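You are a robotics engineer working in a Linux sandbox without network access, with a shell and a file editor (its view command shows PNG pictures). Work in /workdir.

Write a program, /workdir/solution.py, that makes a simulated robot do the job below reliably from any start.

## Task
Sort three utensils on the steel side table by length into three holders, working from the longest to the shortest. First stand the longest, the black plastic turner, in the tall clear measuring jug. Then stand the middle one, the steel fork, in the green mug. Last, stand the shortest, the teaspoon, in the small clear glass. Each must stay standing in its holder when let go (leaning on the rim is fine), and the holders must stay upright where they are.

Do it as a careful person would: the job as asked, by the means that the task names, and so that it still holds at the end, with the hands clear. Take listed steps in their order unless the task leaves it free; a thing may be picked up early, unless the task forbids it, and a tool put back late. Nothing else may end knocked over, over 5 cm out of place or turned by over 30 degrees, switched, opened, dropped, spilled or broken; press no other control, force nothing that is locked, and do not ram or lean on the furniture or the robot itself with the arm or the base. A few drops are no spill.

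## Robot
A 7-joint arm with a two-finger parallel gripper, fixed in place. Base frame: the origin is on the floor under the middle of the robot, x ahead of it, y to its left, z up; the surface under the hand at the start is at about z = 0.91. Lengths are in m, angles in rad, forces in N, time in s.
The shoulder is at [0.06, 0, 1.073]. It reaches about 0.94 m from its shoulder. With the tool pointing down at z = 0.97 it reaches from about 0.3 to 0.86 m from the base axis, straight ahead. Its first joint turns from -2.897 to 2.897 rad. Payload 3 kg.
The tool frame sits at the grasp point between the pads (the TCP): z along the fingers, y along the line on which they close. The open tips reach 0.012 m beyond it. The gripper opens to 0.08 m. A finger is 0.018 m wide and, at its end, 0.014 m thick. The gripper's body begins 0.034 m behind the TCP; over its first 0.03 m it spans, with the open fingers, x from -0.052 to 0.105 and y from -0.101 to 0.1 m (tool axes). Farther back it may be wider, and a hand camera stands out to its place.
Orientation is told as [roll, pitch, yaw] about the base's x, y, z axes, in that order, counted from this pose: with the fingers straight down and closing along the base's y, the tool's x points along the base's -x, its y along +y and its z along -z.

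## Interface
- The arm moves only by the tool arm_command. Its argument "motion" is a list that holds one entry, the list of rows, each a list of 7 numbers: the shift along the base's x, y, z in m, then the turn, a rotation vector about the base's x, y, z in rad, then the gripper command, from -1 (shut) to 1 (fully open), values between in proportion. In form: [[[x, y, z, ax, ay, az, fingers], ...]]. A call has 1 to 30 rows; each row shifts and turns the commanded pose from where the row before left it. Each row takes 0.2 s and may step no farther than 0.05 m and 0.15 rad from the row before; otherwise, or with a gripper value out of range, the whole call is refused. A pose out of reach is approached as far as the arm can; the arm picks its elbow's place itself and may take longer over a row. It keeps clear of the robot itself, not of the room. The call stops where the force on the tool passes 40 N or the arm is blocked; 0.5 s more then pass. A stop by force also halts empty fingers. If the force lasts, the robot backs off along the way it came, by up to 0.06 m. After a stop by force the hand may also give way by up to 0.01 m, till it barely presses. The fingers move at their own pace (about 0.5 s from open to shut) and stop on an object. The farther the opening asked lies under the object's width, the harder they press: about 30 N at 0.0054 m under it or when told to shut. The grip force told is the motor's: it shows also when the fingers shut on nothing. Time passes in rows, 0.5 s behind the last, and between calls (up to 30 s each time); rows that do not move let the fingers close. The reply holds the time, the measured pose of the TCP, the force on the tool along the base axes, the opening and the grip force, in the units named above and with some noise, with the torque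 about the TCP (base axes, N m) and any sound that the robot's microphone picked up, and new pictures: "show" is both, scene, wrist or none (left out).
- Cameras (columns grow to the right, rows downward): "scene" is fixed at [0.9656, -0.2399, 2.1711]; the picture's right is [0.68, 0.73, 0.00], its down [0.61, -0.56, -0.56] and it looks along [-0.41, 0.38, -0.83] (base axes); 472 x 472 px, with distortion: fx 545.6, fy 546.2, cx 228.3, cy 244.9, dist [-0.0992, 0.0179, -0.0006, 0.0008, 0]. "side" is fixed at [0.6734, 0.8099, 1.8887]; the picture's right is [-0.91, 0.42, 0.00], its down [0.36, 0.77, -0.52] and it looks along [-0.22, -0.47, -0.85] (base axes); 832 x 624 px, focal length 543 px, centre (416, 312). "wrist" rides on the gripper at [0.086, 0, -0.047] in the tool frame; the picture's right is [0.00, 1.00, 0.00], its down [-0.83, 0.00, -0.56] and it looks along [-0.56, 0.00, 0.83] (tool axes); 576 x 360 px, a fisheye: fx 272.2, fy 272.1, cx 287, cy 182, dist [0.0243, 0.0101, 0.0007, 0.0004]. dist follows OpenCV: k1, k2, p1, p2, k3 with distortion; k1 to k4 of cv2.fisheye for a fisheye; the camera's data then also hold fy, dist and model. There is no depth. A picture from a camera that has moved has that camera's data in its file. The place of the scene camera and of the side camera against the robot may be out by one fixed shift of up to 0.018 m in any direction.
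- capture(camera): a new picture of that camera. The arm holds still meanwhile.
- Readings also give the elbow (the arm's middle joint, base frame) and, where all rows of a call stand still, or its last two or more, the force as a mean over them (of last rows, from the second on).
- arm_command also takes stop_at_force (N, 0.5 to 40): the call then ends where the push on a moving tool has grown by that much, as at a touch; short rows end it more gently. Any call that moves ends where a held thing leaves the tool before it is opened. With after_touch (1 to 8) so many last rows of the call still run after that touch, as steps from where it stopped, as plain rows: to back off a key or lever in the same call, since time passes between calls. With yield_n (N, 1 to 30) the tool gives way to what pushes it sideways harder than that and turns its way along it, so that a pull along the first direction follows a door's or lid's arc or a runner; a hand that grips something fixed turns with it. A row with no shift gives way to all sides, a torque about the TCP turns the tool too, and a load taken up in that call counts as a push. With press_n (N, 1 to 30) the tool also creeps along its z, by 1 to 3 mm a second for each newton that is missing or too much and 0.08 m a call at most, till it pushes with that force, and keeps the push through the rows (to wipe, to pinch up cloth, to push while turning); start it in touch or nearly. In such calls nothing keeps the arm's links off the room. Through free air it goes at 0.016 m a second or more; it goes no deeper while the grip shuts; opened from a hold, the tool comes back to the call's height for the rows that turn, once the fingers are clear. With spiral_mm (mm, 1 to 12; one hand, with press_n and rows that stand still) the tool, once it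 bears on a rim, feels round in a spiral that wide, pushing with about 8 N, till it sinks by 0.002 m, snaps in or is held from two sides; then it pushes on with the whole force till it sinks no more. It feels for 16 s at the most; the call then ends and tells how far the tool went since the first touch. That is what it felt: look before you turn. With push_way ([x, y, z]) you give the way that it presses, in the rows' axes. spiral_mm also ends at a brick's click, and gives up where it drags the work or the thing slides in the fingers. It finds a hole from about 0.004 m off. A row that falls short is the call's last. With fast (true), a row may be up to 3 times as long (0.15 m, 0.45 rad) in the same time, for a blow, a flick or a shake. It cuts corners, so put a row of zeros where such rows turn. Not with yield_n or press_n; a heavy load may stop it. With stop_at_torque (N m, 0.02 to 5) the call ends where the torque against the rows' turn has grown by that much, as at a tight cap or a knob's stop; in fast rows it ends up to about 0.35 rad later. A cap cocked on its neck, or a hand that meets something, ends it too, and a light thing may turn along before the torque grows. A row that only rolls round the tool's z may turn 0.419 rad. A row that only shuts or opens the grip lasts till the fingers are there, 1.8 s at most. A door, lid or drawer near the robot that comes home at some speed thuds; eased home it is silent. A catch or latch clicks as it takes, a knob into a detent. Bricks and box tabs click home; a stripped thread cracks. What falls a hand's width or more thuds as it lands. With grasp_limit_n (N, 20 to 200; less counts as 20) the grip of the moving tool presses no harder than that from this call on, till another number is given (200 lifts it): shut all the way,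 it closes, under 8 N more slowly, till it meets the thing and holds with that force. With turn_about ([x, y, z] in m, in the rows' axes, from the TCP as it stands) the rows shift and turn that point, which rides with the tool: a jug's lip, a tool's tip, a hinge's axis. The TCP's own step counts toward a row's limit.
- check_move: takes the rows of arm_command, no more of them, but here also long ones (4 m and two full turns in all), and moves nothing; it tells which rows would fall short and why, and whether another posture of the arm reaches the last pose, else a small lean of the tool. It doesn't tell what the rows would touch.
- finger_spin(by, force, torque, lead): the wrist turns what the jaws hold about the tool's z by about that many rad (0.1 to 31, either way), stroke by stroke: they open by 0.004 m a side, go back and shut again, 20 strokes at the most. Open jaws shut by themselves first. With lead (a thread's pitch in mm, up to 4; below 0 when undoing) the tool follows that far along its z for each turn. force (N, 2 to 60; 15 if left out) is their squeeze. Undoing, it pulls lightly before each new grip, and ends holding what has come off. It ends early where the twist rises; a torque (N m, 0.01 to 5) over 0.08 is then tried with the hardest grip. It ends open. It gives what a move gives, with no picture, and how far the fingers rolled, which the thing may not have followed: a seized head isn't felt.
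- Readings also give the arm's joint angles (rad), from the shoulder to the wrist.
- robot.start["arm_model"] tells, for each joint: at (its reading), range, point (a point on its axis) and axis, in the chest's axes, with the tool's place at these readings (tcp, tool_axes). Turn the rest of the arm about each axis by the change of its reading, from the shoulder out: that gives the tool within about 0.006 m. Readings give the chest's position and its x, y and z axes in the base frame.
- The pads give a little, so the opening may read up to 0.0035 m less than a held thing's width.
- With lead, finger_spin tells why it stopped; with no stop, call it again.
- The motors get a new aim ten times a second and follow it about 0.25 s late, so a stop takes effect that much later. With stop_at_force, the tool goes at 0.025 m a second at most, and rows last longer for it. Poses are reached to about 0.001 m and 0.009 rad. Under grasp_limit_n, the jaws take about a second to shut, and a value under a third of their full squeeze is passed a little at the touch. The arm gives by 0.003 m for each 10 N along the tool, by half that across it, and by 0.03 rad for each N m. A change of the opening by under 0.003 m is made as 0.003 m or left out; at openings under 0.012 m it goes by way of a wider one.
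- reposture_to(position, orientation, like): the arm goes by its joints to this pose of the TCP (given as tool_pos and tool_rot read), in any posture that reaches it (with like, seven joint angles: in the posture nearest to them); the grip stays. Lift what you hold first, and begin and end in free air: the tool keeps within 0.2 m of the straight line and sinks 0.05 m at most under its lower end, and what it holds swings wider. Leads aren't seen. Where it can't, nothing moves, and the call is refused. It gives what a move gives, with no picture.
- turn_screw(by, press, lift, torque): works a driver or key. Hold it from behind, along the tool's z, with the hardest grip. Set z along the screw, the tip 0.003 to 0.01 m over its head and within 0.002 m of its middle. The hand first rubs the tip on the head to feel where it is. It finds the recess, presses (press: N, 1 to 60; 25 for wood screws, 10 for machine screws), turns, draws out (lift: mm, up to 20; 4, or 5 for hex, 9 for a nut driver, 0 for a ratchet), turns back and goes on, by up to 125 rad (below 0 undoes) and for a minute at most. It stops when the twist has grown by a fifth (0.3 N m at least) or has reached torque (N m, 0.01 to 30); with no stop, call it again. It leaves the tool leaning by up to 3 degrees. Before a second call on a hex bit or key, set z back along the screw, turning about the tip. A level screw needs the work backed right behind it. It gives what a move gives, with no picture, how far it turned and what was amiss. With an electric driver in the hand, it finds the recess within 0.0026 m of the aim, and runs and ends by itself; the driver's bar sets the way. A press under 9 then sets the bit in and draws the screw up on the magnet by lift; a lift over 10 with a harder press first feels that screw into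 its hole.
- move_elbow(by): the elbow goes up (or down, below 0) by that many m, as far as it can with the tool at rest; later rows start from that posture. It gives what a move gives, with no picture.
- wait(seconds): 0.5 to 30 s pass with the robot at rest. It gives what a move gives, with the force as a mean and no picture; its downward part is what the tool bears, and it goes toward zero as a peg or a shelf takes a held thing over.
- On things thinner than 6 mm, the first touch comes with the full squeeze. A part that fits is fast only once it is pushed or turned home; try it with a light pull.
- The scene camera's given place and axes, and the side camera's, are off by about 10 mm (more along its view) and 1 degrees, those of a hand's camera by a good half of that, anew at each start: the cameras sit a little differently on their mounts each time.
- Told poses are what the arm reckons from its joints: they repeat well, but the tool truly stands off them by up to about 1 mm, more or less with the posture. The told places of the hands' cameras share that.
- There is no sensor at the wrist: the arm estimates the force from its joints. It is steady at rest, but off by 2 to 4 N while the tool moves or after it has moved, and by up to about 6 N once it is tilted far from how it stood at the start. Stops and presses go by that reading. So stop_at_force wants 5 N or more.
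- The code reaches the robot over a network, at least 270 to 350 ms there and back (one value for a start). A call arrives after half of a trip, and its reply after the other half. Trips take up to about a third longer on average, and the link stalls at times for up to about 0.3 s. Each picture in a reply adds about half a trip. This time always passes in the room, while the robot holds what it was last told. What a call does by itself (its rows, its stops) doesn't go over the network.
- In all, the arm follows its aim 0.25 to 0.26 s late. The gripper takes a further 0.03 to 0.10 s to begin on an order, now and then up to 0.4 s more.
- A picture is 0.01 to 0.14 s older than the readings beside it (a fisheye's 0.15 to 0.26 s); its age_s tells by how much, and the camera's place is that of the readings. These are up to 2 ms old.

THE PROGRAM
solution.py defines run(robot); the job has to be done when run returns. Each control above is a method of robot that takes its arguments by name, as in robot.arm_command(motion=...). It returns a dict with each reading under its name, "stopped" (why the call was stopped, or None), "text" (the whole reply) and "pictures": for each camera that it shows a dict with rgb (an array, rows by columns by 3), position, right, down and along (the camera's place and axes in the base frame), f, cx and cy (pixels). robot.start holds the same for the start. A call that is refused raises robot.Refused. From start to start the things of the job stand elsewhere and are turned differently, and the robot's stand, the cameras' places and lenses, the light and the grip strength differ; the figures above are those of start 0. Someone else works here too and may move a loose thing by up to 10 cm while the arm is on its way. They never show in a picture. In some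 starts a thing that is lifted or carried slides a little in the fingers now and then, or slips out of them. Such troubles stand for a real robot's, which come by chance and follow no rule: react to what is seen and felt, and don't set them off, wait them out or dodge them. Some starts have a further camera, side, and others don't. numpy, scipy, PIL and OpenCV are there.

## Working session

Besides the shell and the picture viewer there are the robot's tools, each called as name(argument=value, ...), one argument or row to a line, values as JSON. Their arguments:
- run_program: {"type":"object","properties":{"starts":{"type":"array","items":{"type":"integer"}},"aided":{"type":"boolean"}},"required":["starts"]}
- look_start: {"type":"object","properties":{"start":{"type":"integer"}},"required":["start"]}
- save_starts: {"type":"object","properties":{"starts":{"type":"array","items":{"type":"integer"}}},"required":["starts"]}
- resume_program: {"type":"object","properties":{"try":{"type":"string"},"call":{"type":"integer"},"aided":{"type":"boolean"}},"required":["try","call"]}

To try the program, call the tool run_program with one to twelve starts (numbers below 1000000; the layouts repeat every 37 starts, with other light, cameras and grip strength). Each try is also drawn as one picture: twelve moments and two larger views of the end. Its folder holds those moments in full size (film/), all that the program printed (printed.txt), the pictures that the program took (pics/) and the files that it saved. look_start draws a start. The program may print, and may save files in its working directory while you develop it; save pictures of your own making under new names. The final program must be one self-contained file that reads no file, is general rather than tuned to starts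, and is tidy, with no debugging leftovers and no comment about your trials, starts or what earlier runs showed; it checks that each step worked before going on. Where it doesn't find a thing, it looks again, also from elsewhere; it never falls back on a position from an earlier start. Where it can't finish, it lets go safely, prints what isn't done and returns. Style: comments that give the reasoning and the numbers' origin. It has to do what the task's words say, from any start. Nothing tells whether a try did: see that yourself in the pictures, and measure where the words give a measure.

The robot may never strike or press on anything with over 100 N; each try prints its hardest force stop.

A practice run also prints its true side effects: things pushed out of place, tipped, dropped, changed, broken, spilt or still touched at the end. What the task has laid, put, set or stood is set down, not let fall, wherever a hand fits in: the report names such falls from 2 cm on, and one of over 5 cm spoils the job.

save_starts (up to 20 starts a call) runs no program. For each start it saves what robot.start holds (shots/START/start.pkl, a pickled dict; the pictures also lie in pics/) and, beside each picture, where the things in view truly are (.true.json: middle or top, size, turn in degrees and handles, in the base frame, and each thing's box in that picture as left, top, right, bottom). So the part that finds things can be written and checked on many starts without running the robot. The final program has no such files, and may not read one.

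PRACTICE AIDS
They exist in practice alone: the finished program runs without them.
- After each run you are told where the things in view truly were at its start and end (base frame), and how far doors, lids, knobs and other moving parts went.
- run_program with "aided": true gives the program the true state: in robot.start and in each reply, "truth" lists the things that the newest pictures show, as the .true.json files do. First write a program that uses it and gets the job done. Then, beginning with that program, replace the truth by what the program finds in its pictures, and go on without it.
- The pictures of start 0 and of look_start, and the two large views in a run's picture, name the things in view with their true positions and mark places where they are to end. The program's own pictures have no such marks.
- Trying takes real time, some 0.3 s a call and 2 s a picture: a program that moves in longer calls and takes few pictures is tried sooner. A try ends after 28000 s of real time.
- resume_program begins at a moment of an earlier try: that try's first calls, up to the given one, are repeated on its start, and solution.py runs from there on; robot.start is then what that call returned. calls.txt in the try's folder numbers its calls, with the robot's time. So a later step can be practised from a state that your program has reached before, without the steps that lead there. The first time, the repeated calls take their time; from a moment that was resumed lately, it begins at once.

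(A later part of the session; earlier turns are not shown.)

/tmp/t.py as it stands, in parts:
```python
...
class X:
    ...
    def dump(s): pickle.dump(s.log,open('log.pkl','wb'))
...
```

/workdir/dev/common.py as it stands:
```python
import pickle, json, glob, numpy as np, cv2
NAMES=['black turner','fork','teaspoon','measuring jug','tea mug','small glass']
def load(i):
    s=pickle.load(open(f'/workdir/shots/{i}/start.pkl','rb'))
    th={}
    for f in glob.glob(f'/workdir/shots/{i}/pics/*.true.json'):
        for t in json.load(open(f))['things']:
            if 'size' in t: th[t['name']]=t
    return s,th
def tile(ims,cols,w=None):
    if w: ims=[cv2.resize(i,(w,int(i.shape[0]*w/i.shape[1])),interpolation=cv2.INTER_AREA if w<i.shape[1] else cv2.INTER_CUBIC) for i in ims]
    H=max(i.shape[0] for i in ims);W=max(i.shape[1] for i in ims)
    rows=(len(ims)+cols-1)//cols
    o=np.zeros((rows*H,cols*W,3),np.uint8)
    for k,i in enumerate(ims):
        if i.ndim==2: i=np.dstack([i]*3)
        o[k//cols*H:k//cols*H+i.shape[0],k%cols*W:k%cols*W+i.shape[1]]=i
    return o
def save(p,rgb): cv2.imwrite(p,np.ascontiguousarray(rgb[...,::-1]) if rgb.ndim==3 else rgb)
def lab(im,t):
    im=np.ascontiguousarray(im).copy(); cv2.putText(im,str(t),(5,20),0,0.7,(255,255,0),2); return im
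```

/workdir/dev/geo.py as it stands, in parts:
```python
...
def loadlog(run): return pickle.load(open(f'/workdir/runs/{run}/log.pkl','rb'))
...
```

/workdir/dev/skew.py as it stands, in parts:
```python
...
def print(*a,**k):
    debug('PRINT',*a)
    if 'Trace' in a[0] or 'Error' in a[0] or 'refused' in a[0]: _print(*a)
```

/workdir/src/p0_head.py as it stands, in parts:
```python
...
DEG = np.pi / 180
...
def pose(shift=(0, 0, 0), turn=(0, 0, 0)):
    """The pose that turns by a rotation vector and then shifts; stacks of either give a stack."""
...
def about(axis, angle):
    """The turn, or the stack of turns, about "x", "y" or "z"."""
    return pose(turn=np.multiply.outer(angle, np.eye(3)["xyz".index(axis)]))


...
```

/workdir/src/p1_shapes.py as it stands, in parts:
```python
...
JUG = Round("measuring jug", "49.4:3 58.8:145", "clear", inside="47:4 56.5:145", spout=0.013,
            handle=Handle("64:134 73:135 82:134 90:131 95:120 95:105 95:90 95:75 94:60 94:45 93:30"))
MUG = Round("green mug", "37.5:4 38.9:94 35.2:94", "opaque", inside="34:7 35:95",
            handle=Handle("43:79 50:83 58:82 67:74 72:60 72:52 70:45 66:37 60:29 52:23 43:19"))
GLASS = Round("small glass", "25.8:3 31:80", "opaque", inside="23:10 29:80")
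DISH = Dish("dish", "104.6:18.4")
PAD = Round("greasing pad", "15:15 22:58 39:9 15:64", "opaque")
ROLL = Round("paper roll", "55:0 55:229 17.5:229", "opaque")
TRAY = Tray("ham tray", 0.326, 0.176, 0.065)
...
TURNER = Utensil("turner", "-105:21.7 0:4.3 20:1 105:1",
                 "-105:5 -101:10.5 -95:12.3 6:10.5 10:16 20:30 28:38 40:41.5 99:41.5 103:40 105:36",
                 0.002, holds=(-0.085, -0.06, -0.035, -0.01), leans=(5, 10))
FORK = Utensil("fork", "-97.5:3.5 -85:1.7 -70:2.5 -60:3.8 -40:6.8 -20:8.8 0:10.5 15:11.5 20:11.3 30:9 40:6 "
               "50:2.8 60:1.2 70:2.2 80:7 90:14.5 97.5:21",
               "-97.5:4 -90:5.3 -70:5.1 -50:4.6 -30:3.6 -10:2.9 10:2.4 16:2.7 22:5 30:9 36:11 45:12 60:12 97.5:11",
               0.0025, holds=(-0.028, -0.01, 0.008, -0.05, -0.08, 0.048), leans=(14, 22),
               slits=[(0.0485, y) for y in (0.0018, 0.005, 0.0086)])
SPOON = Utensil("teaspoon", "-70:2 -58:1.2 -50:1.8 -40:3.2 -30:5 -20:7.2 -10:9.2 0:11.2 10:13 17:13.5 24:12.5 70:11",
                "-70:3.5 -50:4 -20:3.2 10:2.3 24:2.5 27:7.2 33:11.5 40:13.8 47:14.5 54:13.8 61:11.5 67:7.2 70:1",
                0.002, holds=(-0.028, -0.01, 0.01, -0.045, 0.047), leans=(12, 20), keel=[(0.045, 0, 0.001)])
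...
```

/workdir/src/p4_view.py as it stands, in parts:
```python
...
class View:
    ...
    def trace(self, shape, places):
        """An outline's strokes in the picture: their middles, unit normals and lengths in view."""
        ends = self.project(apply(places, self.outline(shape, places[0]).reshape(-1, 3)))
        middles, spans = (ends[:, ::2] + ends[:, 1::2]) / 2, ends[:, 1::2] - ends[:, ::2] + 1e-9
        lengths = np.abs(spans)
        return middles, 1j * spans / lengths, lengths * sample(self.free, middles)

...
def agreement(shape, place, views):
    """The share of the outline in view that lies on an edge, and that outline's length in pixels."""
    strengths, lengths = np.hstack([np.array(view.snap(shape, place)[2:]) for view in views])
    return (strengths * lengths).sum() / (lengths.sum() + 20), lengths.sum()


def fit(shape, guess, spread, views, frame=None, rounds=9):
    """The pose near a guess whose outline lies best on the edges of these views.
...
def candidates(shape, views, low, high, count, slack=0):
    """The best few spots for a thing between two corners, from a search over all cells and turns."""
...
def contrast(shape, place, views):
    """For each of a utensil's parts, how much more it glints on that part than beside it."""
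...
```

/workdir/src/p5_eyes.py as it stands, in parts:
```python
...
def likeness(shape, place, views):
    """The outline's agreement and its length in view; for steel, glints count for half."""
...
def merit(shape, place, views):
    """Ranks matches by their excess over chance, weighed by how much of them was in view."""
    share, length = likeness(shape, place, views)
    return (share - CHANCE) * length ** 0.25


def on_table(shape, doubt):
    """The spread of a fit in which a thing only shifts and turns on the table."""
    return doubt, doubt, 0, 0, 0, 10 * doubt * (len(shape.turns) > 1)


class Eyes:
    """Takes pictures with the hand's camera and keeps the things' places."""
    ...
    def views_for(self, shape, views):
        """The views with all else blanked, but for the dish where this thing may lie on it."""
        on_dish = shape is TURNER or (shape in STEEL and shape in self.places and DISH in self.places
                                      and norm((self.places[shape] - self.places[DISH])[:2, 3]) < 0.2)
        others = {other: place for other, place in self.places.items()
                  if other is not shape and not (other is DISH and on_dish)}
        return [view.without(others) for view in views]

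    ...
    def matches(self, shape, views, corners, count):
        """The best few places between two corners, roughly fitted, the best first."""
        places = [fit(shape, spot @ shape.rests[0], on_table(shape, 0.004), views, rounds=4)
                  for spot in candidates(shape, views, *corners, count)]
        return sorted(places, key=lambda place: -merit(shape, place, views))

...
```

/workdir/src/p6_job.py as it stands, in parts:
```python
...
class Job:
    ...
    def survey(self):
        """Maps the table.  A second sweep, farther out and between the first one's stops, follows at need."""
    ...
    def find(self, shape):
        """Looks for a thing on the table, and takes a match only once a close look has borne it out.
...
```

run_program(
  starts=[67,104,37,38,40,43,45,47,49,51,55,57],
  aided=true,
)

```text
start 67: the program ran to its end; ended at 353 s after 167 calls; force stops 0; side effects: none; picture: runs/018_start67/film.png
truly, at the start (base frame, m): black turner middle [0.222, 0.394, 0.932], turned -85.0 degrees; measuring jug middle [0.612, -0.059, 0.982], turned 110.0 degrees; fork middle [0.759, 0.342, 0.921], turned 114.0 degrees; tea mug middle [0.717, 0.146, 0.957], turned -170.0 degrees; teaspoon middle [0.734, 0.526, 0.917], turned 115.0 degrees; small glass middle [0.497, 0.487, 0.95], turned -122.0 degrees
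truly, at the end (base frame, m): black turner middle [0.639, -0.062, 1.009], turned 28.0 degrees; measuring jug middle [0.613, -0.059, 0.982], turned 111.0 degrees; fork middle [0.76, 0.084, 0.998], turned 151.0 degrees; tea mug middle [0.719, 0.094, 0.957], turned -169.0 degrees; teaspoon middle [0.483, 0.498, 0.975], turned -33.0 degrees; small glass middle [0.497, 0.487, 0.95], turned -122.0 degrees; white dish middle [0.207, 0.443, 0.921], turned 135.0 degrees; greasing pad middle [0.403, 0.827, 0.942], turned 135.0 degrees
Trouble: the green mug is not where it was.
The turner stands in the measuring jug.
The fork stands in the green mug.
The teaspoon stands in the small glass.

start 104: the program ran to its end; ended at 442 s after 219 calls; force stops 0; side effects: none; picture: runs/018_start104/film.png
truly, at the start (base frame, m): black turner middle [0.222, 0.394, 0.932], turned -85.0 degrees; measuring jug middle [0.612, -0.059, 0.982], turned 110.0 degrees; fork middle [0.759, 0.342, 0.921], turned 114.0 degrees; tea mug middle [0.717, 0.146, 0.957], turned -170.0 degrees; teaspoon middle [0.734, 0.526, 0.917], turned 115.0 degrees; small glass middle [0.497, 0.487, 0.95], turned -122.0 degrees
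truly, at the end (base frame, m): black turner middle [0.639, -0.083, 1.009], turned -26.0 degrees; measuring jug middle [0.613, -0.06, 0.982], turned 110.0 degrees; fork middle [0.728, 0.175, 0.998], turned -77.0 degrees; tea mug middle [0.717, 0.146, 0.957], turned -170.0 degrees; teaspoon middle [0.48, 0.493, 0.975], turned -20.0 degrees; small glass middle [0.497, 0.487, 0.95], turned -122.0 degrees; white dish middle [0.207, 0.443, 0.921], turned 135.0 degrees; greasing pad middle [0.403, 0.827, 0.942], turned 135.0 degrees
Trouble: the utensil slipped out of the fingers.
Trouble: the turner is not where it was.
Trouble: the fingers shut beside the teaspoon.
The turner stands in the measuring jug.
The fork stands in the green mug.
The teaspoon stands in the small glass.

start 37: the program ran to its end; ended at 330 s after 167 calls; force stops 0; side effects: none; picture: runs/018_start37/film.png
truly, at the start (base frame, m): black turner middle [0.186, 0.358, 0.932], turned -85.0 degrees; measuring jug middle [0.612, 0.158, 0.982], turned -10.0 degrees; fork middle [0.704, 0.472, 0.921], turned -136.0 degrees; tea mug middle [0.35, 0.168, 0.957], turned -17.0 degrees; teaspoon middle [0.576, 0.701, 0.917], turned 3.0 degrees; small glass middle [0.427, 0.557, 0.95], turned 100.0 degrees
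truly, at the end (base frame, m): black turner middle [0.615, 0.145, 1.009], turned -42.0 degrees; measuring jug middle [0.612, 0.158, 0.982], turned -10.0 degrees; fork middle [0.311, 0.158, 0.997], turned 33.0 degrees; tea mug middle [0.35, 0.168, 0.957], turned -17.0 degrees; teaspoon middle [0.41, 0.564, 0.975], turned -22.0 degrees; small glass middle [0.427, 0.557, 0.95], turned 100.0 degrees; greasing pad middle [0.368, 0.792, 0.942], turned 135.0 degrees; white dish middle [0.172, 0.407, 0.921], turned 135.0 degrees; ham slice middle [0.114, 0.706, 0.956], its own corners [[0.149, 0.69, 0.956], [0.084, 0.737, 0.954], [0.067, 0.713, 0.958], [0.126, 0.665, 0.953]], 30% lying open; ham slice middle [0.107, 0.691, 0.95], its own corners [[0.164, 0.687, 0.95], [0.1, 0.748, 0.95], [0.047, 0.714, 0.95], [0.116, 0.633, 0.95]], 100% lying open; ham slice middle [0.079, 0.659, 0.958], its own corners [[0.12, 0.637, 0.952], [0.046, 0.693, 0.95], [0.043, 0.688, 0.953], [0.128, 0.633, 0.955]], 28% lying open
truly, parts that move: pail handle turns from 0 (shut) to 190 (open) degrees: -0 at the start, -0 to -0 on the way, -0 at the end
The turner stands in the measuring jug.
The fork stands in the green mug.
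The teaspoon stands in the small glass.

start 38: the program ran to its end; ended at 367 s after 182 calls; force stops 0; side effects: none; picture: runs/018_start38/film.png
truly, at the start (base frame, m): black turner middle [0.222, 0.323, 0.932], turned -85.0 degrees; measuring jug middle [0.473, 0.031, 0.982], turned 103.0 degrees; fork middle [0.723, 0.206, 0.921], turned -123.0 degrees; tea mug middle [0.548, 0.21, 0.957], turned 0.0 degrees; teaspoon middle [0.764, 0.419, 0.917], turned -129.0 degrees; small glass middle [0.322, 0.522, 0.95], turned 117.0 degrees
truly, at the end (base frame, m): black turner middle [0.497, 0.003, 1.009], turned -31.0 degrees; measuring jug middle [0.474, 0.03, 0.982], turned 102.0 degrees; fork middle [0.509, 0.193, 0.998], turned 39.0 degrees; tea mug middle [0.547, 0.21, 0.957], turned 0.0 degrees; teaspoon middle [0.305, 0.517, 0.975], turned 16.0 degrees; small glass middle [0.322, 0.522, 0.95], turned 117.0 degrees; ham slice middle [0.149, 0.67, 0.956], its own corners [[0.185, 0.655, 0.956], [0.119, 0.702, 0.954], [0.102, 0.678, 0.958], [0.161, 0.63, 0.953]], 30% lying open; ham slice middle [0.142, 0.655, 0.95], its own corners [[0.199, 0.651, 0.95], [0.136, 0.713, 0.95], [0.082, 0.678, 0.95], [0.152, 0.597, 0.95]], 100% lying open; ham slice middle [0.114, 0.623, 0.958], its own corners [[0.155, 0.601, 0.952], [0.082, 0.658, 0.95], [0.078, 0.653, 0.953], [0.163, 0.597, 0.955]], 28% lying open; greasing pad middle [0.403, 0.757, 0.942], turned 135.0 degrees; cured ham slice middle [0.087, 0.532, 0.953], its own corners [[0.105, 0.572, 0.953], [0.046, 0.515, 0.951], [0.068, 0.488, 0.957], [0.13, 0.548, 0.955]], 64% lying open; white dish middle [0.207, 0.372, 0.921], turned 135.0 degrees; ham slice middle [0.072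, 0.592, 0.95], its own corners [[0.132, 0.574, 0.95], [0.066, 0.649, 0.95], [0.015, 0.613, 0.95], [0.077, 0.533, 0.95]], 100% lying open; drain shelf middle [0.073, 0.591, 0.931], turned 133.0 degrees; ham slice middle [0.044, 0.577, 0.961], its own corners [[0.061, 0.58, 0.976], [0.037, 0.603, 0.964], [0.021, 0.558, 0.966], [0.056, 0.561, 0.969]], 46% lying open; ham pan middle [0.073, 0.591, 0.943], turned 133.0 degrees
Trouble: the teaspoon is not where it was.
The turner stands in the measuring jug.
The fork stands in the green mug.
The teaspoon stands in the small glass.

start 40: the program ran to its end; ended at 417 s after 185 calls; force stops 0; side effects: none; picture: runs/018_start40/film.png
truly, at the start (base frame, m): black turner middle [0.186, 0.358, 0.932], turned -85.0 degrees; measuring jug middle [0.593, -0.047, 0.982], turned 34.0 degrees; fork middle [0.747, 0.325, 0.921], turned -19.0 degrees; tea mug middle [0.529, 0.423, 0.957], turned -146.0 degrees; teaspoon middle [0.599, 0.61, 0.917], turned 135.0 degrees; small glass middle [0.445, 0.605, 0.95], turned 49.0 degrees
truly, at the end (base frame, m): black turner middle [0.599, -0.073, 1.009], turned -45.0 degrees; measuring jug middle [0.594, -0.047, 0.982], turned 35.0 degrees; fork middle [0.536, 0.459, 0.998], turned -76.0 degrees; tea mug middle [0.529, 0.424, 0.957], turned -146.0 degrees; teaspoon middle [0.462, 0.61, 0.976], turned -166.0 degrees; small glass middle [0.445, 0.605, 0.95], turned 49.0 degrees; greasing pad middle [0.368, 0.792, 0.942], turned 135.0 degrees; ham slice middle [0.114, 0.706, 0.956], its own corners [[0.149, 0.69, 0.956], [0.084, 0.737, 0.954], [0.067, 0.713, 0.958], [0.126, 0.665, 0.953]], 30% lying open; white dish middle [0.172, 0.407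, 0.921], turned 135.0 degrees; ham slice middle [0.107, 0.691, 0.95], its own corners [[0.164, 0.687, 0.95], [0.1, 0.748, 0.95], [0.047, 0.714, 0.95], [0.116, 0.633, 0.95]], 100% lying open; ham slice middle [0.079, 0.659, 0.958], its own corners [[0.12, 0.637, 0.952], [0.046, 0.693, 0.95], [0.043, 0.688, 0.953], [0.128, 0.633, 0.955]], 28% lying open
The turner stands in the measuring jug.
The fork stands in the green mug.
The teaspoon stands in the small glass.

start 43: the program ran to its end; ended at 406 s after 205 calls; force stops 0; side effects: none; picture: runs/018_start43/film.png
truly, at the start (base frame, m): black turner middle [0.186, 0.358, 0.932], turned -85.0 degrees; measuring jug middle [0.51, 0.01, 0.982], turned -122.0 degrees; fork middle [0.625, 0.297, 0.921], turned -37.0 degrees; tea mug middle [0.418, 0.164, 0.957], turned 50.0 degrees; teaspoon middle [0.522, 0.53, 0.917], turned -77.0 degrees; small glass middle [0.458, 0.409, 0.95], turned -61.0 degrees
truly, at the end (base frame, m): black turner middle [0.535, 0.006, 1.009], turned -43.0 degrees; measuring jug middle [0.51, 0.01, 0.982], turned -122.0 degrees; fork middle [0.427, 0.133, 0.998], turned 140.0 degrees; tea mug middle [0.418, 0.164, 0.957], turned 50.0 degrees; teaspoon middle [0.44, 0.412, 0.975], turned -6.0 degrees; small glass middle [0.457, 0.409, 0.95], turned -61.0 degrees; white dish middle [0.172, 0.407, 0.921], turned 135.0 degrees
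The turner stands in the measuring jug.
The fork stands in the green mug.
The teaspoon stands in the small glass.

start 45: the program ran to its end; ended at 375 s after 171 calls; force stops 0; side effects: none; picture: runs/018_start45/film.png
truly, at the start (base frame, m): black turner middle [0.151, 0.394, 0.932], turned -85.0 degrees; measuring jug middle [0.647, -0.107, 0.982], turned 137.0 degrees; fork middle [0.801, 0.405, 0.921], turned -4.0 degrees; tea mug middle [0.716, 0.152, 0.957], turned -65.0 degrees; teaspoon middle [0.578, 0.358, 0.917], turned 142.0 degrees; small glass middle [0.437, 0.46, 0.95], turned -97.0 degrees
truly, at the end (base frame, m): black turner middle [0.659, -0.142, 1.01], turned -87.0 degrees; measuring jug middle [0.647, -0.109, 0.982], turned 138.0 degrees; fork middle [0.714, 0.195, 0.998], turned -103.0 degrees; tea mug middle [0.716, 0.152, 0.957], turned -65.0 degrees; teaspoon middle [0.425, 0.473, 0.975], turned -48.0 degrees; small glass middle [0.437, 0.46, 0.95], turned -97.0 degrees; white dish middle [0.136, 0.443, 0.921], turned 135.0 degrees
Trouble: the fork is not where it was.
The turner stands in the measuring jug.
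The fork stands in the green mug.
The teaspoon stands in the small glass.

start 47: the program ran to its end; ended at 395 s after 201 calls; force stops 0; side effects: none; picture: runs/018_start47/film.png
truly, at the start (base frame, m): black turner middle [0.116, 0.358, 0.932], turned -85.0 degrees; measuring jug middle [0.618, 0.115, 0.982], turned 120.0 degrees; fork middle [0.745, 0.439, 0.921], turned 137.0 degrees; tea mug middle [0.256, 0.182, 0.957], turned -177.0 degrees; teaspoon middle [0.438, 0.727, 0.917], turned -124.0 degrees; small glass middle [0.414, 0.337, 0.95], turned 85.0 degrees; white dish middle [0.101, 0.407, 0.921], turned 135.0 degrees
truly, at the end (base frame, m): black turner middle [0.649, 0.096, 1.009], turned -14.0 degrees; measuring jug middle [0.619, 0.115, 0.982], turned 120.0 degrees; fork middle [0.248, 0.182, 0.998], turned 2.0 degrees; tea mug middle [0.257, 0.182, 0.957], turned -177.0 degrees; teaspoon middle [0.396, 0.343, 0.975], turned -17.0 degrees; small glass middle [0.414, 0.337, 0.95], turned 85.0 degrees; white dish middle [0.101, 0.407, 0.921], turned 135.0 degrees
truly, parts that move: pail handle turns from 0 (shut) to 190 (open) degrees: -0 at the start, -0 to -0 on the way, -0 at the end
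The turner stands in the measuring jug.
The fork stands in the green mug.
The teaspoon stands in the small glass.

start 49: the program ran to its end; ended at 346 s after 174 calls; force stops 0; side effects: none; picture: runs/018_start49/film.png
truly, at the start (base frame, m): black turner middle [0.151, 0.323, 0.932], turned -85.0 degrees; measuring jug middle [0.389, 0.068, 0.982], turned -31.0 degrees; fork middle [0.699, 0.312, 0.921], turned 166.0 degrees; tea mug middle [0.519, 0.156, 0.957], turned 49.0 degrees; teaspoon middle [0.642, 0.547, 0.917], turned 130.0 degrees; small glass middle [0.491, 0.667, 0.95], turned -11.0 degrees; white dish middle [0.136, 0.372, 0.921], turned 135.0 degrees
truly, at the end (base frame, m): black turner middle [0.387, 0.054, 1.009], turned -65.0 degrees; measuring jug middle [0.389, 0.068, 0.982], turned -31.0 degrees; fork middle [0.481, 0.141, 0.998], turned 5.0 degrees; tea mug middle [0.519, 0.157, 0.957], turned 50.0 degrees; teaspoon middle [0.509, 0.664, 0.975], turned 171.0 degrees; small glass middle [0.492, 0.667, 0.95], turned -11.0 degrees; greasing pad middle [0.332, 0.757, 0.942], turned 135.0 degrees
truly, parts that move: pail handle turns from 0 (shut) to 190 (open) degrees: -0 at the start, -0 to -0 on the way, -0 at the end
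The turner stands in the measuring jug.
The fork stands in the green mug.
The teaspoon stands in the small glass.

start 51: the program ran to its end; ended at 320 s after 159 calls; force stops 0; side effects: none; picture: runs/018_start51/film.png
truly, at the start (base frame, m): black turner middle [0.186, 0.288, 0.932], turned -85.0 degrees; measuring jug middle [0.668, -0.009, 0.982], turned 103.0 degrees; fork middle [0.78, 0.134, 0.921], turned 167.0 degrees; tea mug middle [0.509, 0.396, 0.957], turned 63.0 degrees; teaspoon middle [0.628, 0.554, 0.917], turned 123.0 degrees; small glass middle [0.681, 0.405, 0.95], turned -102.0 degrees; white dish middle [0.172, 0.337, 0.921], turned 135.0 degrees
truly, at the end (base frame, m): black turner middle [0.689, -0.039, 1.009], turned -41.0 degrees; measuring jug middle [0.668, -0.01, 0.982], turned 103.0 degrees; fork middle [0.479, 0.394, 0.998], turned -32.0 degrees; tea mug middle [0.509, 0.396, 0.957], turned 63.0 degrees; teaspoon middle [0.676, 0.423, 0.976], turned -77.0 degrees; small glass middle [0.681, 0.405, 0.95], turned -102.0 degrees; kitchen roll middle [0.964, 0.186, 1.025], turned 135.0 degrees
The turner stands in the measuring jug.
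The fork stands in the green mug.
The teaspoon stands in the small glass.

start 55: the program ran to its end; ended at 613 s after 263 calls; force stops 0; side effects: none; picture: runs/018_start55/film.png
truly, at the start (base frame, m): black turner middle [0.186, 0.358, 0.932], turned -85.0 degrees; measuring jug middle [0.642, -0.027, 0.982], turned 20.0 degrees; fork middle [0.542, 0.235, 0.921], turned 30.0 degrees; tea mug middle [0.437, 0.41, 0.957], turned 87.0 degrees; teaspoon middle [0.45, 0.762, 0.917], turned 41.0 degrees; small glass middle [0.721, 0.534, 0.95], turned -57.0 degrees
truly, at the end (base frame, m): black turner middle [0.186, 0.358, 0.932], turned -85.0 degrees; measuring jug middle [0.642, -0.027, 0.982], turned 20.0 degrees; fork middle [0.542, 0.235, 0.921], turned 30.0 degrees; tea mug middle [0.437, 0.41, 0.957], turned 87.0 degrees; teaspoon middle [0.45, 0.762, 0.917], turned 41.0 degrees; small glass middle [0.721, 0.534, 0.95], turned -57.0 degrees; white dish middle [0.172, 0.407, 0.921], turned 135.0 degrees; cured ham slice middle [0.052, 0.567, 0.953], its own corners [[0.07, 0.608, 0.953], [0.01, 0.55, 0.951], [0.033, 0.523, 0.957], [0.095, 0.583, 0.955]], 64% lying open; cured ham slice middle [-0.027, 0.53, 0.958], its own corners [[-0.002, 0.533, 0.951], [-0.035, 0.554, 0.951], [-0.042, 0.536, 0.973], [-0.018, 0.523, 0.972]], 38% lying open; cured ham slice middle [-0.032, 0.558, 0.96], its own corners [[0.0, 0.546, 0.966], [-0.044, 0.582, 0.968], [-0.064, 0.546, 0.958], [-0.037, 0.537, 0.975]], 54% lying open; ham slice middle [0.009, 0.612, 0.961], its own corners [[0.026, 0.615, 0.976], [0.002, 0.639, 0.964], [-0.014, 0.594, 0.966], [0.021, 0.596, 0.969]], 46% lying open; cured ham slice middle [-0.033, 0.561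, 0.95], its own corners [[0.027, 0.549, 0.95], [-0.053, 0.623, 0.95], [-0.089, 0.563, 0.95], [-0.024, 0.502, 0.95]], 100% lying open; cured ham slice middle [-0.013, 0.591, 0.956], its own corners [[0.023, 0.577, 0.954], [-0.015, 0.612, 0.966], [-0.046, 0.592, 0.953], [-0.015, 0.582, 0.968]], 37% lying open; ham slice middle [0.037, 0.627, 0.95], its own corners [[0.097, 0.61, 0.95], [0.031, 0.684, 0.95], [-0.02, 0.649, 0.95], [0.042, 0.568, 0.95]], 100% lying open; ham slice middle [0.079, 0.659, 0.958], its own corners [[0.12, 0.637, 0.952], [0.046, 0.693, 0.95], [0.043, 0.688, 0.953], [0.128, 0.633, 0.955]], 28% lying open; drain shelf middle [0.037, 0.626, 0.931], turned 133.0 degrees
Trouble: there is no clear way for the arm.
Trouble: there is no clear way for the arm.
Trouble: there is no clear way for the arm.
Trouble: there is no clear way for the arm.
Trouble: there is no clear way for the arm.
Trouble: there is no clear way for the arm.
Trouble: there is no clear way for the arm.
Trouble: there is no clear way for the arm.
Trouble: there is no clear way for the arm.
Trouble: there is no clear way for the arm.
Trouble: there is no clear way for the arm.
Trouble: there is no clear way for the arm.
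Trouble: there is no clear way for the arm.
Trouble: there is no clear way for the arm.
Trouble: there is no clear way for the arm.
Trouble: there is no clear way for the arm.
Trouble: there is no clear way for the arm.
Trouble: there is no clear way for the arm.
Trouble: there is no clear way for the arm.
Trouble: there is no clear way for the arm.
Trouble: there is no clear way for the arm.
Trouble: there is no clear way for the arm.
Trouble: there is no clear way for the arm.
Trouble: there is no clear way for the arm.
Trouble: there is no clear way for the arm.
Trouble: there is no clear way for the arm.
Trouble: there is no clear way for the arm.
Trouble: there is no clear way for the arm.
Trouble: there is no clear way for the arm.
Not done: the turner was not seen standing in the measuring jug.
Not done: the fork was not seen standing in the green mug.
Not done: the teaspoon was not seen standing in the small glass.

start 57: the program ran to its end; ended at 400 s after 201 calls; force stops 0; side effects: none; picture: runs/018_start57/film.png
truly, at the start (base frame, m): black turner middle [0.222, 0.323, 0.932], turned -85.0 degrees; measuring jug middle [0.717, 0.046, 0.982], turned 170.0 degrees; fork middle [0.789, 0.403, 0.921], turned 28.0 degrees; tea mug middle [0.394, 0.139, 0.957], turned -21.0 degrees; teaspoon middle [0.615, 0.276, 0.917], turned 147.0 degrees; small glass middle [0.484, 0.445, 0.95], turned 64.0 degrees; white dish middle [0.207, 0.372, 0.921], turned 135.0 degrees; cured ham slice middle [0.087, 0.532, 0.953], its own corners [[0.105, 0.572, 0.953], [0.046, 0.515, 0.951], [0.068, 0.488, 0.957], [0.13, 0.548, 0.955]], 64% lying open
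truly, at the end (base frame, m): black turner middle [0.754, 0.031, 1.009], turned -29.0 degrees; measuring jug middle [0.718, 0.045, 0.982], turned 170.0 degrees; fork middle [0.296, 0.159, 0.998], turned 29.0 degrees; tea mug middle [0.337, 0.166, 0.957], turned -18.0 degrees; teaspoon middle [0.469, 0.456, 0.975], turned -35.0 degrees; small glass middle [0.484, 0.445, 0.95], turned 64.0 degrees; greasing pad middle [0.403, 0.757, 0.942], turned 135.0 degrees; white dish middle [0.207, 0.372, 0.921], turned 135.0 degrees
Trouble: the green mug is not where it was.
The turner stands in the measuring jug.
The fork stands in the green mug.
The teaspoon stands in the small glass.
```

```bash
cd /workdir/runs/018_start55; grep -v "gone?" debug.txt | head -90 | cut -c1-130; cd ../../dev; python - <<'E'
from geo import loadlog
L=loadlog('018_start55')
for i,(n,k,o) in enumerate(L[:90]):
    if 'joint angles' in o and i>28: print(i,n[:5],o['tool_pos'],o['joint angles'])
E
```

```text
0 route 0.0 0.0 0.0 0.086
4 route 0.0 0.0 0.0 0.13
7 route 0.0 0.0 0.0 0.13
10 route 0.0 0.0 0.0 0.13
13 route 0.0 0.0 0.0 0.13
16 calib 7 [ 1.2 -1.7  9.9 -0.2  0.4 -0.2] 1.31
16 calib 7 [ 1.1 -1.8 10.3 -0.2  0.5 -0.3] 1.27
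16 anchor green mug [   0.63 1523.64]
16 anchor dish [  0.82 709.97]
16 search measuring jug [ 0.626 -0.03   0.91 ] [   0.55 1793.14] [2.6, 0.98]
16 search small glass [0.715 0.534 0.91 ] [  0.4  585.27] [1.24, 0.57]
16 search paper roll [0.994 0.296 0.91 ] [  0.77 517.33] [2.94, 0.55]
16 search ham tray [0.034 0.624 0.91 ] [  0.55 616.33] [1.99, 1.55]
16 search greasing pad [0.363 0.789 0.91 ] [  0.41 434.2 ] [1.19, 0.3]
16 route 0.0 -0.06 0.0 0.022
23 route 0.03 0.0 0.0 0.021
28 route 0.03 0.0 0.0 0.022
33 calib 31 [ 1.2 -1.7  9.  -0.4  0.2  0. ] 1.12
33 calib 31 [ 1.1 -1.8  8.9 -0.4  0.2  0. ] 1.12
33 calib 31 [ 1.1 -1.7  8.9 -0.4  0.2  0. ] 1.1
33 search turner [0.187 0.358 0.919] [  0.85 973.33] [2.37, 3.61, 2.56, 2.4, 1.31, 1.39, 1.13, 1.19]
33 route 0.0 0.0 0.0 0.131
36 search turner [0.187 0.358 0.919] [   0.82 1449.71] [2.83, 3.87, 2.5, 2.46, 1.12, 1.43, 0.96, 1.24]
36 follow turner 0.78 0.78 477 0.8
36 search fork [0.543 0.235 0.91 ] [   0.49 3013.24] [2.55, 2.2, 1.99, 1.84]
36 route 0.0 0.0 0.0 0.106
39 search fork [0.543 0.235 0.91 ] [   0.52 3714.05] [2.87, 2.42, 2.1, 1.92]
39 follow fork 0.51 0.62 701 0.3
39 search teaspoon [ 0.113 -0.107  0.91 ] [ 0.33 77.99] [0.53, -0.11, 0.35, 0.42]
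39 route 0.0 0.06 0.0 0.07
45 search teaspoon [ 0.087 -0.067  0.91 ] [  0.26 226.7 ] [0.44, -0.01, 0.38, 0.26]
45 follow teaspoon 0.24 0.1 198 9.3
45 search teaspoon [ 0.233 -0.046  0.91 ] [  0.27 466.72] [0.54, 0.18, 0.44, -0.35]
45 route 0.0 0.0 0.0 0.03
49 search teaspoon [ 0.155 -0.002  0.91 ] [  0.16 589.4 ] [0.03, 0.02, -0.06, -0.3]
49 follow teaspoon 0.24 0.06 160 9.9
49 route 0.0 0.0 0.0 0.033
55 route 0.0 0.0 0.0 0.237
58 route 0.0 0.0 0.0 0.219
61 route 0.0 0.0 0.0 0.176
64 search teaspoon [ 0.113 -0.078  0.91 ] [  0.25 409.93] [0.44, 0.4, 0.29, 0.24]
64 route 0.0 0.14 0.055 -0.025
64 PRINT Trouble: there is no clear way for the arm.
65 route 0.0 0.0 0.0 0.172
67 route 0.0 0.0 0.0 0.17
70 search turner [0.186 0.358 0.91 ] [  0.87 758.52] [3.76, 3.59, 3.29, 3.2, 1.84, 1.74, 1.64, 1.79]
70 route 0.0 0.0 0.0 0.176
72 search turner [0.187 0.358 0.92 ] [   0.89 1286.87] [3.73, 4.12, 3.23, 3.56, 2.01, 2.0, 1.38, 2.1]
72 follow turner 0.88 0.88 514 0.3
72 search teaspoon [ 0.113 -0.107  0.91 ] [ 0.33 77.99] [0.53, -0.11, 0.35, 0.42]
72 route 0.0 -0.06 0.054 -0.024
72 PRINT Trouble: there is no clear way for the arm.
73 route 0.0 0.0 0.0 0.178
75 route 0.0 0.0 0.0 0.176
77 search turner [0.187 0.358 0.92 ] [  0.87 958.53] [3.73, 3.74, 3.2, 3.07, 2.29, 2.34, 1.92, 1.88]
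77 route 0.0 0.0 0.0 0.177
79 search turner [0.187 0.358 0.92 ] [   0.89 1457.58] [4.21, 4.23, 3.56, 3.44, 2.57, 2.63, 2.16, 3.5]
79 follow turner 0.88 0.88 500 0.1
79 search teaspoon [ 0.113 -0.107  0.91 ] [ 0.33 77.99] [0.53, -0.11, 0.35, 0.42]
79 route 0.0 -0.06 0.053 -0.023
79 PRINT Trouble: there is no clear way for the arm.
80 route 0.0 0.0 0.0 0.177
82 route 0.0 0.0 0.0 0.176
84 search turner [0.188 0.359 0.91 ] [  0.84 935.9 ] [3.81, 3.81, 3.24, 3.08, 2.27, 3.11, 1.95, 1.8]
84 route 0.0 0.0 0.0 0.177
86 search turner [0.187 0.358 0.919] [   0.9 1472.8] [4.29, 4.3, 3.61, 3.47, 2.56, 3.41, 2.23, 2.15]
86 follow turner 0.88 0.88 516 0.4
86 search teaspoon [ 0.113 -0.107  0.91 ] [ 0.33 77.99] [0.53, -0.11, 0.35, 0.42]
86 route 0.03 0.14 0.055 -0.025
86 PRINT Trouble: there is no clear way for the arm.
87 route 0.0 0.0 0.0 0.177
89 route 0.0 0.0 0.0 0.175
91 search turner [0.189 0.359 0.91 ] [  0.84 936.65] [3.81, 3.77, 3.17, 3.19, 2.27, 2.24, 1.98, 1.79]
91 route 0.0 0.0 0.0 0.178
93 search turner [0.188 0.359 0.91 ] [   0.85 1439.02] [4.29, 4.27, 3.57, 3.38, 2.59, 3.31, 2.24, 2.15]
93 follow turner 0.83 0.83 502 0.5
93 search teaspoon [ 0.113 -0.107  0.91 ] [ 0.33 77.99] [0.53, -0.11, 0.35, 0.42]
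93 route 0.0 -0.06 0.054 -0.024
93 PRINT Trouble: there is no clear way for the arm.
94 route 0.0 0.0 0.0 0.178
96 route 0.0 0.0 0.0 0.176
98 search turner [0.188 0.359 0.91 ] [  0.82 938.75] [3.73, 3.72, 3.22, 3.12, 2.23, 2.35, 1.94, 1.85]
98 route 0.0 0.0 0.0 0.178
100 search turner [0.187 0.358 0.92 ] [   0.88 1478.03] [4.21, 4.21, 3.58, 3.46, 2.56, 2.66, 2.2, 2.02]
100 follow turner 0.87 0.87 518 0.3
100 search teaspoon [ 0.113 -0.107  0.91 ] [ 0.33 77.99] [0.53, -0.11, 0.35, 0.42]
100 route 0.03 0.14 0.055 -0.025
100 PRINT Trouble: there is no clear way for the arm.
101 route 0.0 0.0 0.0 0.177
103 route 0.0 0.0 0.0 0.176
29 repos [0.5273, 0.2747, 1.2458] [0.532, -0.075, 0.058, 1.721, -0.166, 1.47, -1.532]
30 repos [0.5041, 0.3, 1.246] [0.583, -0.18, 0.047, 1.869, -0.117, 1.293, -2.196]
31 repos [0.4824, 0.3226, 1.2199] [0.658, -0.241, 0.014, 2.023, -0.075, 1.122, -2.805]
32 repos [0.4817, 0.3241, 1.2158] [0.663, -0.239, 0.014, 2.03, -0.075, 1.117, -2.833]
34 repos [0.3263, 0.3641, 1.1446] [0.874, -0.272, 0.01, 2.159, 0.134, 1.365, -2.517]
35 repos [0.2828, 0.3749, 1.1248] [0.901, -0.255, 0.045, 2.185, 0.204, 1.415, -2.431]
37 repos [0.4428, 0.2902, 1.133] [0.698, -0.229, -0.014, 2.161, -0.101, 1.236, -2.073]
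38 repos [0.5269, 0.2457, 1.1363] [0.6, -0.157, -0.044, 2.11, -0.26, 1.103, -1.881]
40 repos [0.4328, 0.0501, 1.1271] [0.375, -0.506, -0.12, 2.41, -0.262, 1.363, -2.482]
41 repos [0.3905, -0.0055, 1.1245] [0.29, -0.641, -0.171, 2.503, -0.262, 1.436, -2.697]
42 repos [0.3843, -0.0641, 1.1213] [0.169, -0.696, -0.23, 2.55, -0.293, 1.377, -2.923]
43 repos [0.3161, -0.104, 1.1185] [0.075, -0.883, -0.286, 2.646, -0.323, 1.503, -3.093]
44 repos [0.2093, -0.1137, 1.116] [-0.063, -1.141, -0.309, 2.737, -0.309, 1.796, -3.262]
46 repos [0.3355, -0.1817, 1.1165] [-0.094, -0.749, -0.339, 2.581, -0.365, 1.356, -3.143]
47 repos [0.3521, -0.1535, 1.1157] [-0.307, -0.667, -0.157, 2.55, -0.072, 1.349, -2.923]
48 repos [0.3016, -0.1138, 1.1157] [-0.415, -0.761, -0.066, 2.595, 0.037, 1.562, -2.817]
50 repos [0.3417, -0.1531, 1.1485] [-0.49, -0.599, -0.033, 2.409, 0.038, 1.566, -2.436]
51 repos [0.3648, -0.188, 1.1938] [-0.527, -0.468, -0.035, 2.189, 0.017, 1.667, -1.874]
52 repos [0.4061, -0.2384, 1.2465] [-0.628, -0.284, 0.017, 1.894, 0.009, 1.744, -1.258]
53 repos [0.4476, -0.2881, 1.2984] [-0.681, -0.106, 0.045, 1.58, -0.01, 1.799, -0.621]
54 repos [0.4684, -0.3127, 1.3249] [-0.688, -0.017, 0.042, 1.415, -0.019, 1.815, -0.302]
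56 repos [0.528, -0.1499, 1.3251] [-0.504, -0.052, 0.194, 1.445, -0.009, 1.871, -0.312]
57 repos [0.574, -0.0229, 1.3243] [-0.358, -0.014, 0.319, 1.412, -0.019, 1.819, -0.302]
59 repos [0.5288, 0.1453, 1.3244] [0.131, -0.054, 0.173, 1.45, -0.019, 1.869, -0.3]
60 repos [0.4941, 0.2759, 1.3243] [0.262, -0.016, 0.309, 1.414, -0.016, 1.819, -0.307]
62 repos [0.36, 0.388, 1.3244] [0.766, -0.054, 0.152, 1.452, -0.019, 1.871, -0.302]
63 repos [0.2569, 0.4742, 1.3245] [0.887, -0.017, 0.297, 1.415, -0.023, 1.819, -0.305]
65 arm_c [0.2571, 0.4741, 1.3244] [0.887, -0.017, 0.297, 1.415, -0.021, 1.819, -0.304]
66 repos [0.2091, 0.4241, 1.2287] [0.897, -0.028, 0.33, 1.649, 0.005, 1.976, -0.007]
68 repos [0.2501, 0.3764, 1.228] [0.845, -0.213, 0.098, 1.88, 0.297, 1.827, 0.677]
69 repos [0.2539, 0.3714, 1.228] [0.824, -0.236, 0.087, 1.909, 0.33, 1.808, 0.745]
71 repos [0.2046, 0.3614, 1.1377] [1.07, -0.435, 0.019, 2.325, 0.208, 1.412, 0.853]
73 arm_c [0.2048, 0.3615, 1.1374] [1.07, -0.435, 0.019, 2.325, 0.208, 1.412, 0.852]
74 repos [0.1989, 0.3687, 1.1572] [1.141, -0.374, 0.01, 2.206, 0.11, 1.536, 0.426]
76 repos [0.2025, 0.3615, 1.1571] [1.07, -0.443, 0.023, 2.281, 0.206, 1.461, 0.871]
78 repos [0.2054, 0.3618, 1.146] [1.066, -0.436, 0.021, 2.304, 0.204, 1.435, 0.859]
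80 arm_c [0.2053, 0.3618, 1.1464] [1.066, -0.436, 0.021, 2.302, 0.204, 1.436, 0.859]
81 repos [0.1986, 0.3682, 1.1572] [1.14, -0.377, 0.012, 2.211, 0.112, 1.531, 0.428]
83 repos [0.202, 0.3611, 1.1572] [1.073, -0.445, 0.021, 2.283, 0.202, 1.461, 0.871]
85 repos [0.2072, 0.3628, 1.1371] [1.066, -0.428, 0.021, 2.318, 0.202, 1.41, 0.852]
87 arm_c [0.2071, 0.3628, 1.1372] [1.066, -0.428, 0.021, 2.318, 0.202, 1.41, 0.852]
88 repos [0.1987, 0.3688, 1.1568] [1.14, -0.374, 0.016, 2.208, 0.106, 1.534, 0.426]
```

```bash
cd /workdir/dev; export OMP_NUM_THREADS=1; cat > cur.py <<'E'
import sys,pickle,glob,time,numpy as np
from geo import loadlog
from common import lab,tile,save
src=''.join(open(f'/workdir/src/{n}.py').read() for n in 'p0_head p1_shapes p2_arm p3_body p4_view p5_eyes p6_job'.split())
debug=lambda *a:0
exec(src)
np.set_printoptions(suppress=True,precision=3,linewidth=160)
SH={x.name:x for x in (JUG,MUG,GLASS,DISH,PAD,ROLL,TRAY,TURNER,FORK,SPOON)}
TRUE={'black turner':TURNER,'fork':FORK,'teaspoon':SPOON,'measuring jug':JUG,'tea mug':MUG,'small glass':GLASS}
def truth(L,upto):
    T={}
    for n,k,o in L[:upto+1]:
        for t in o.get('truth') or []:
            if t['name'] in TRUE: T[TRUE[t['name']]]=t
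    return T
class End(BaseException): pass
class Replay:
    class Refused(Exception): pass
    def __init__(s,run): s.L=loadlog(run); s.start=s.L[0][2]; s.i=0
    def __getattr__(s,n):
        def f(**k):
            if s.i+1>=len(s.L): raise End('log ends')
            m,kk,o=s.L[s.i+1]
            if m!=n: raise End(f'parts at {s.i+1}')
            s.i+=1; return o
        return f
def crop(v,sh,place,size=200,gamma=.8,dots=True,r=None):
    m,n,l=v.trace(sh,place[None]); m=m[0]; c=complex((m.real.min()+m.real.max())/2,(m.imag.min()+m.imag.max())/2); r=r or max(np.ptp(m.real),np.ptp(m.imag))*.75+5
    k=size/(2*r); M=np.array([[k,0,size/2-k*c.real],[0,k,size/2-k*c.imag]])
    im=cv2.warpAffine(np.uint8(255*(v.rgb/255)**gamma*(.6+.4*v.free[...,None])),M,(size,size),flags=cv2.INTER_CUBIC)
    if dots:
        for p,ll in zip(m[::4],l[0][::4]):
            q=(p-c)*k+size/2*(1+1j)
            if abs(q)<1e4: cv2.circle(im,(int(q.real*16),int(q.imag*16)),14,(255,0,0) if ll>0 else (0,0,255),-1,cv2.LINE_AA,4)
    return im
E
cat > t28.py <<'E'
from cur import *
R=Replay('018_start55'); J=Job(R); J.survey(); J.find(TURNER); J.find(FORK)
T=truth(R.L,R.i)[SPOON]; print(T)
V=J.eyes.views_for(SPOON,J.overview)
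best=max((fit(SPOON,pose((*T['centre'][:2],0))@about('z',(T['yaw']+a)*DEG)@SPOON.rests[0],on_table(SPOON,.003),V) for a in (0,180)),key=lambda p:merit(SPOON,p,V))
print(likeness(SPOON,best,V),agreement(SPOON,best,V),contrast(SPOON,best,V),merit(SPOON,best,V))
ev=np.min(J.spots,0)-.25,np.max(J.spots,0)+.25; print(ev)
for p in J.eyes.matches(SPOON,V,ev,12): print(p[:2,3],np.round(likeness(SPOON,p,V),2),round(merit(SPOON,p,V),2))
print([c[:2,3] for c in candidates(SPOON,V,*ev,30)])
save('a.png',tile([lab(crop(v,SPOON,best,r=60,size=300,dots=False),'%.2f %d'%agreement(SPOON,best,[v])) for v in V],5))
E
timeout 500 python t28.py
```

```text
{'name': 'teaspoon', 'centre': [0.45, 0.762, 0.917], 'size': [0.14, 0.029, 0.014], 'yaw': 41.0, 'tilt': 0, 'foot_top_z': [0.91, 0.924], 'handles': [[0.435, 0.749, 0.917]]}
(np.float64(0.3417623506520471), np.float64(666.6293442737432)) (np.float64(0.44021252815095335), np.float64(666.6293442737432)) [0.454 0.211 0.432 0.844 0.534 0.773 0.041] 0.9743936643032419
(array([-0.216, -0.283]), array([1.249, 1.042]))
[-0.141  0.432] [  0.32 164.  ] 0.61
[ 0.113 -0.106] [ 0.33 79.41] 0.53
[-0.172  0.403] [  0.27 139.51] 0.4
[ 0.126 -0.023] [  0.26 104.27] 0.35
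[-0.001  0.912] [ 0.26 65.53] 0.32
[ 0.143 -0.012] [  0.24 137.13] 0.3
[ 0.112 -0.098] [ 0.2  90.85] 0.16
[0.226 0.166] [  0.18 577.07] 0.16
[0.512 0.233] [  0.17 914.14] 0.13
[0.288 0.411] [  0.17 860.1 ] 0.08
[0.065 0.851] [ 0.09 97.02] -0.2
[0.183 0.217] [  0.09 415.35] -0.27
[array([ 0.148, -0.007]), array([ 0.112, -0.099]), array([0.512, 0.229]), array([ 0.124, -0.023]), array([0.   , 0.913]), array([ 0.108, -0.107]), array([0.056, 0.845]), array([0.22 , 0.165]), array([0.176, 0.213]), array([-0.14 ,  0.429]), array([0.284, 0.409]), array([-0.168,  0.401]), array([0.28 , 0.425]), array([-0.208,  0.913]), array([0.24 , 0.501]), array([ 0.12 , -0.027]), array([-0.136,  0.425]), array([0.24 , 0.317]), array([-0.168,  0.397]), array([0.124, 0.805]), array([-0.208,  0.725]), array([0.268, 0.469]), array([-0.208,  0.897]), array([0.1  , 0.497]), array([0.568, 0.257]), array([-0.008,  0.973]), array([-0.008,  0.965]), array([0.088, 0.833]), array([0.06 , 0.845]), array([0.204, 0.517])]
```

View /workdir/dev/a.png

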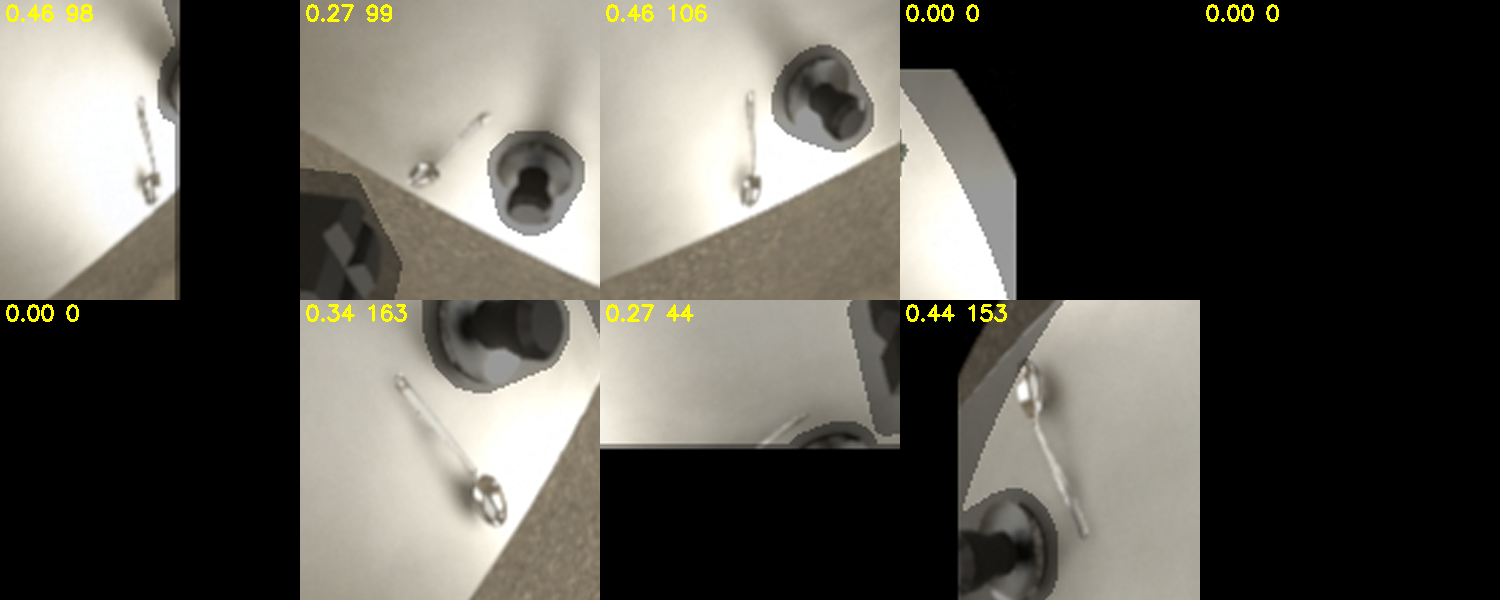

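```bash
cd /workdir/dev; export OMP_NUM_THREADS=1; mkdir -p sv; cat > mksv.py <<'E'
from cur import *
import os
for run in sys.argv[1:]:
    if os.path.exists(f'sv/{run}.pkl'): continue
    R=Replay(run); J=Job(R); raw={}
    vo=Eyes.view_of
    try: J.survey()
    except (End,Trouble) as e: print(run,'fail',e); continue
    pics=[R.L[0][2]['pictures']['wrist']]+[o['pictures']['wrist'] for n,k,o in R.L[:R.i+1] if n=='capture']
    T=truth(R.L,R.i)
    pickle.dump(dict(views=[(p,v.tool,v.width) for p,v in zip(pics,J.overview)],corr=J.eyes.correction,places={k.name:p for k,p in J.places.items()},truth={k.name:t for k,t in T.items()},start={k:v for k,v in R.start.items() if k!='pictures'}),open(f'sv/{run}.pkl','wb'))
    print(run,len(pics),len(J.places),flush=True)
E
ls ../runs | grep -E '^01[2-8]' | awk -F_start '!s[$2]++' > runs.txt; wc -l runs.txt; (timeout 570 python mksv.py $(sed -n '1~2p' runs.txt) > sv1.log 2>&1 &) ; timeout 570 python mksv.py $(sed -n '2~2p' runs.txt) > sv2.log 2>&1; sleep 5; cat sv1.log sv2.log | tr '\n' ';'
```

```text
38 runs.txt
012_start11 9 7;012_start15 9 7;012_start2 9 7;012_start5 9 7;013_start17 9 7;013_start21 9 7;013_start23 9 7;014_start0 9 7;016_start26 9 7;016_start28 9 7;016_start30 14 6;016_start32 9 7;016_start34 9 7;018_start104 9 7;018_start38 9 7;018_start43 9 7;018_start47 9 7;018_start51 9 7;018_start57 9 7;012_start13 9 7;012_start16 9 7;012_start4 9 7;012_start9 14 6;013_start19 9 7;013_start22 9 7;013_start24 9 7;016_start25 9 7;016_start27 9 7;016_start29 9 7;016_start31 14 7;016_start33 14 7;016_start36 9 7;018_start37 9 7;018_start40 14 7;018_start45 9 7;018_start49 9 7;018_start55 9 7;018_start67 9 7;
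```

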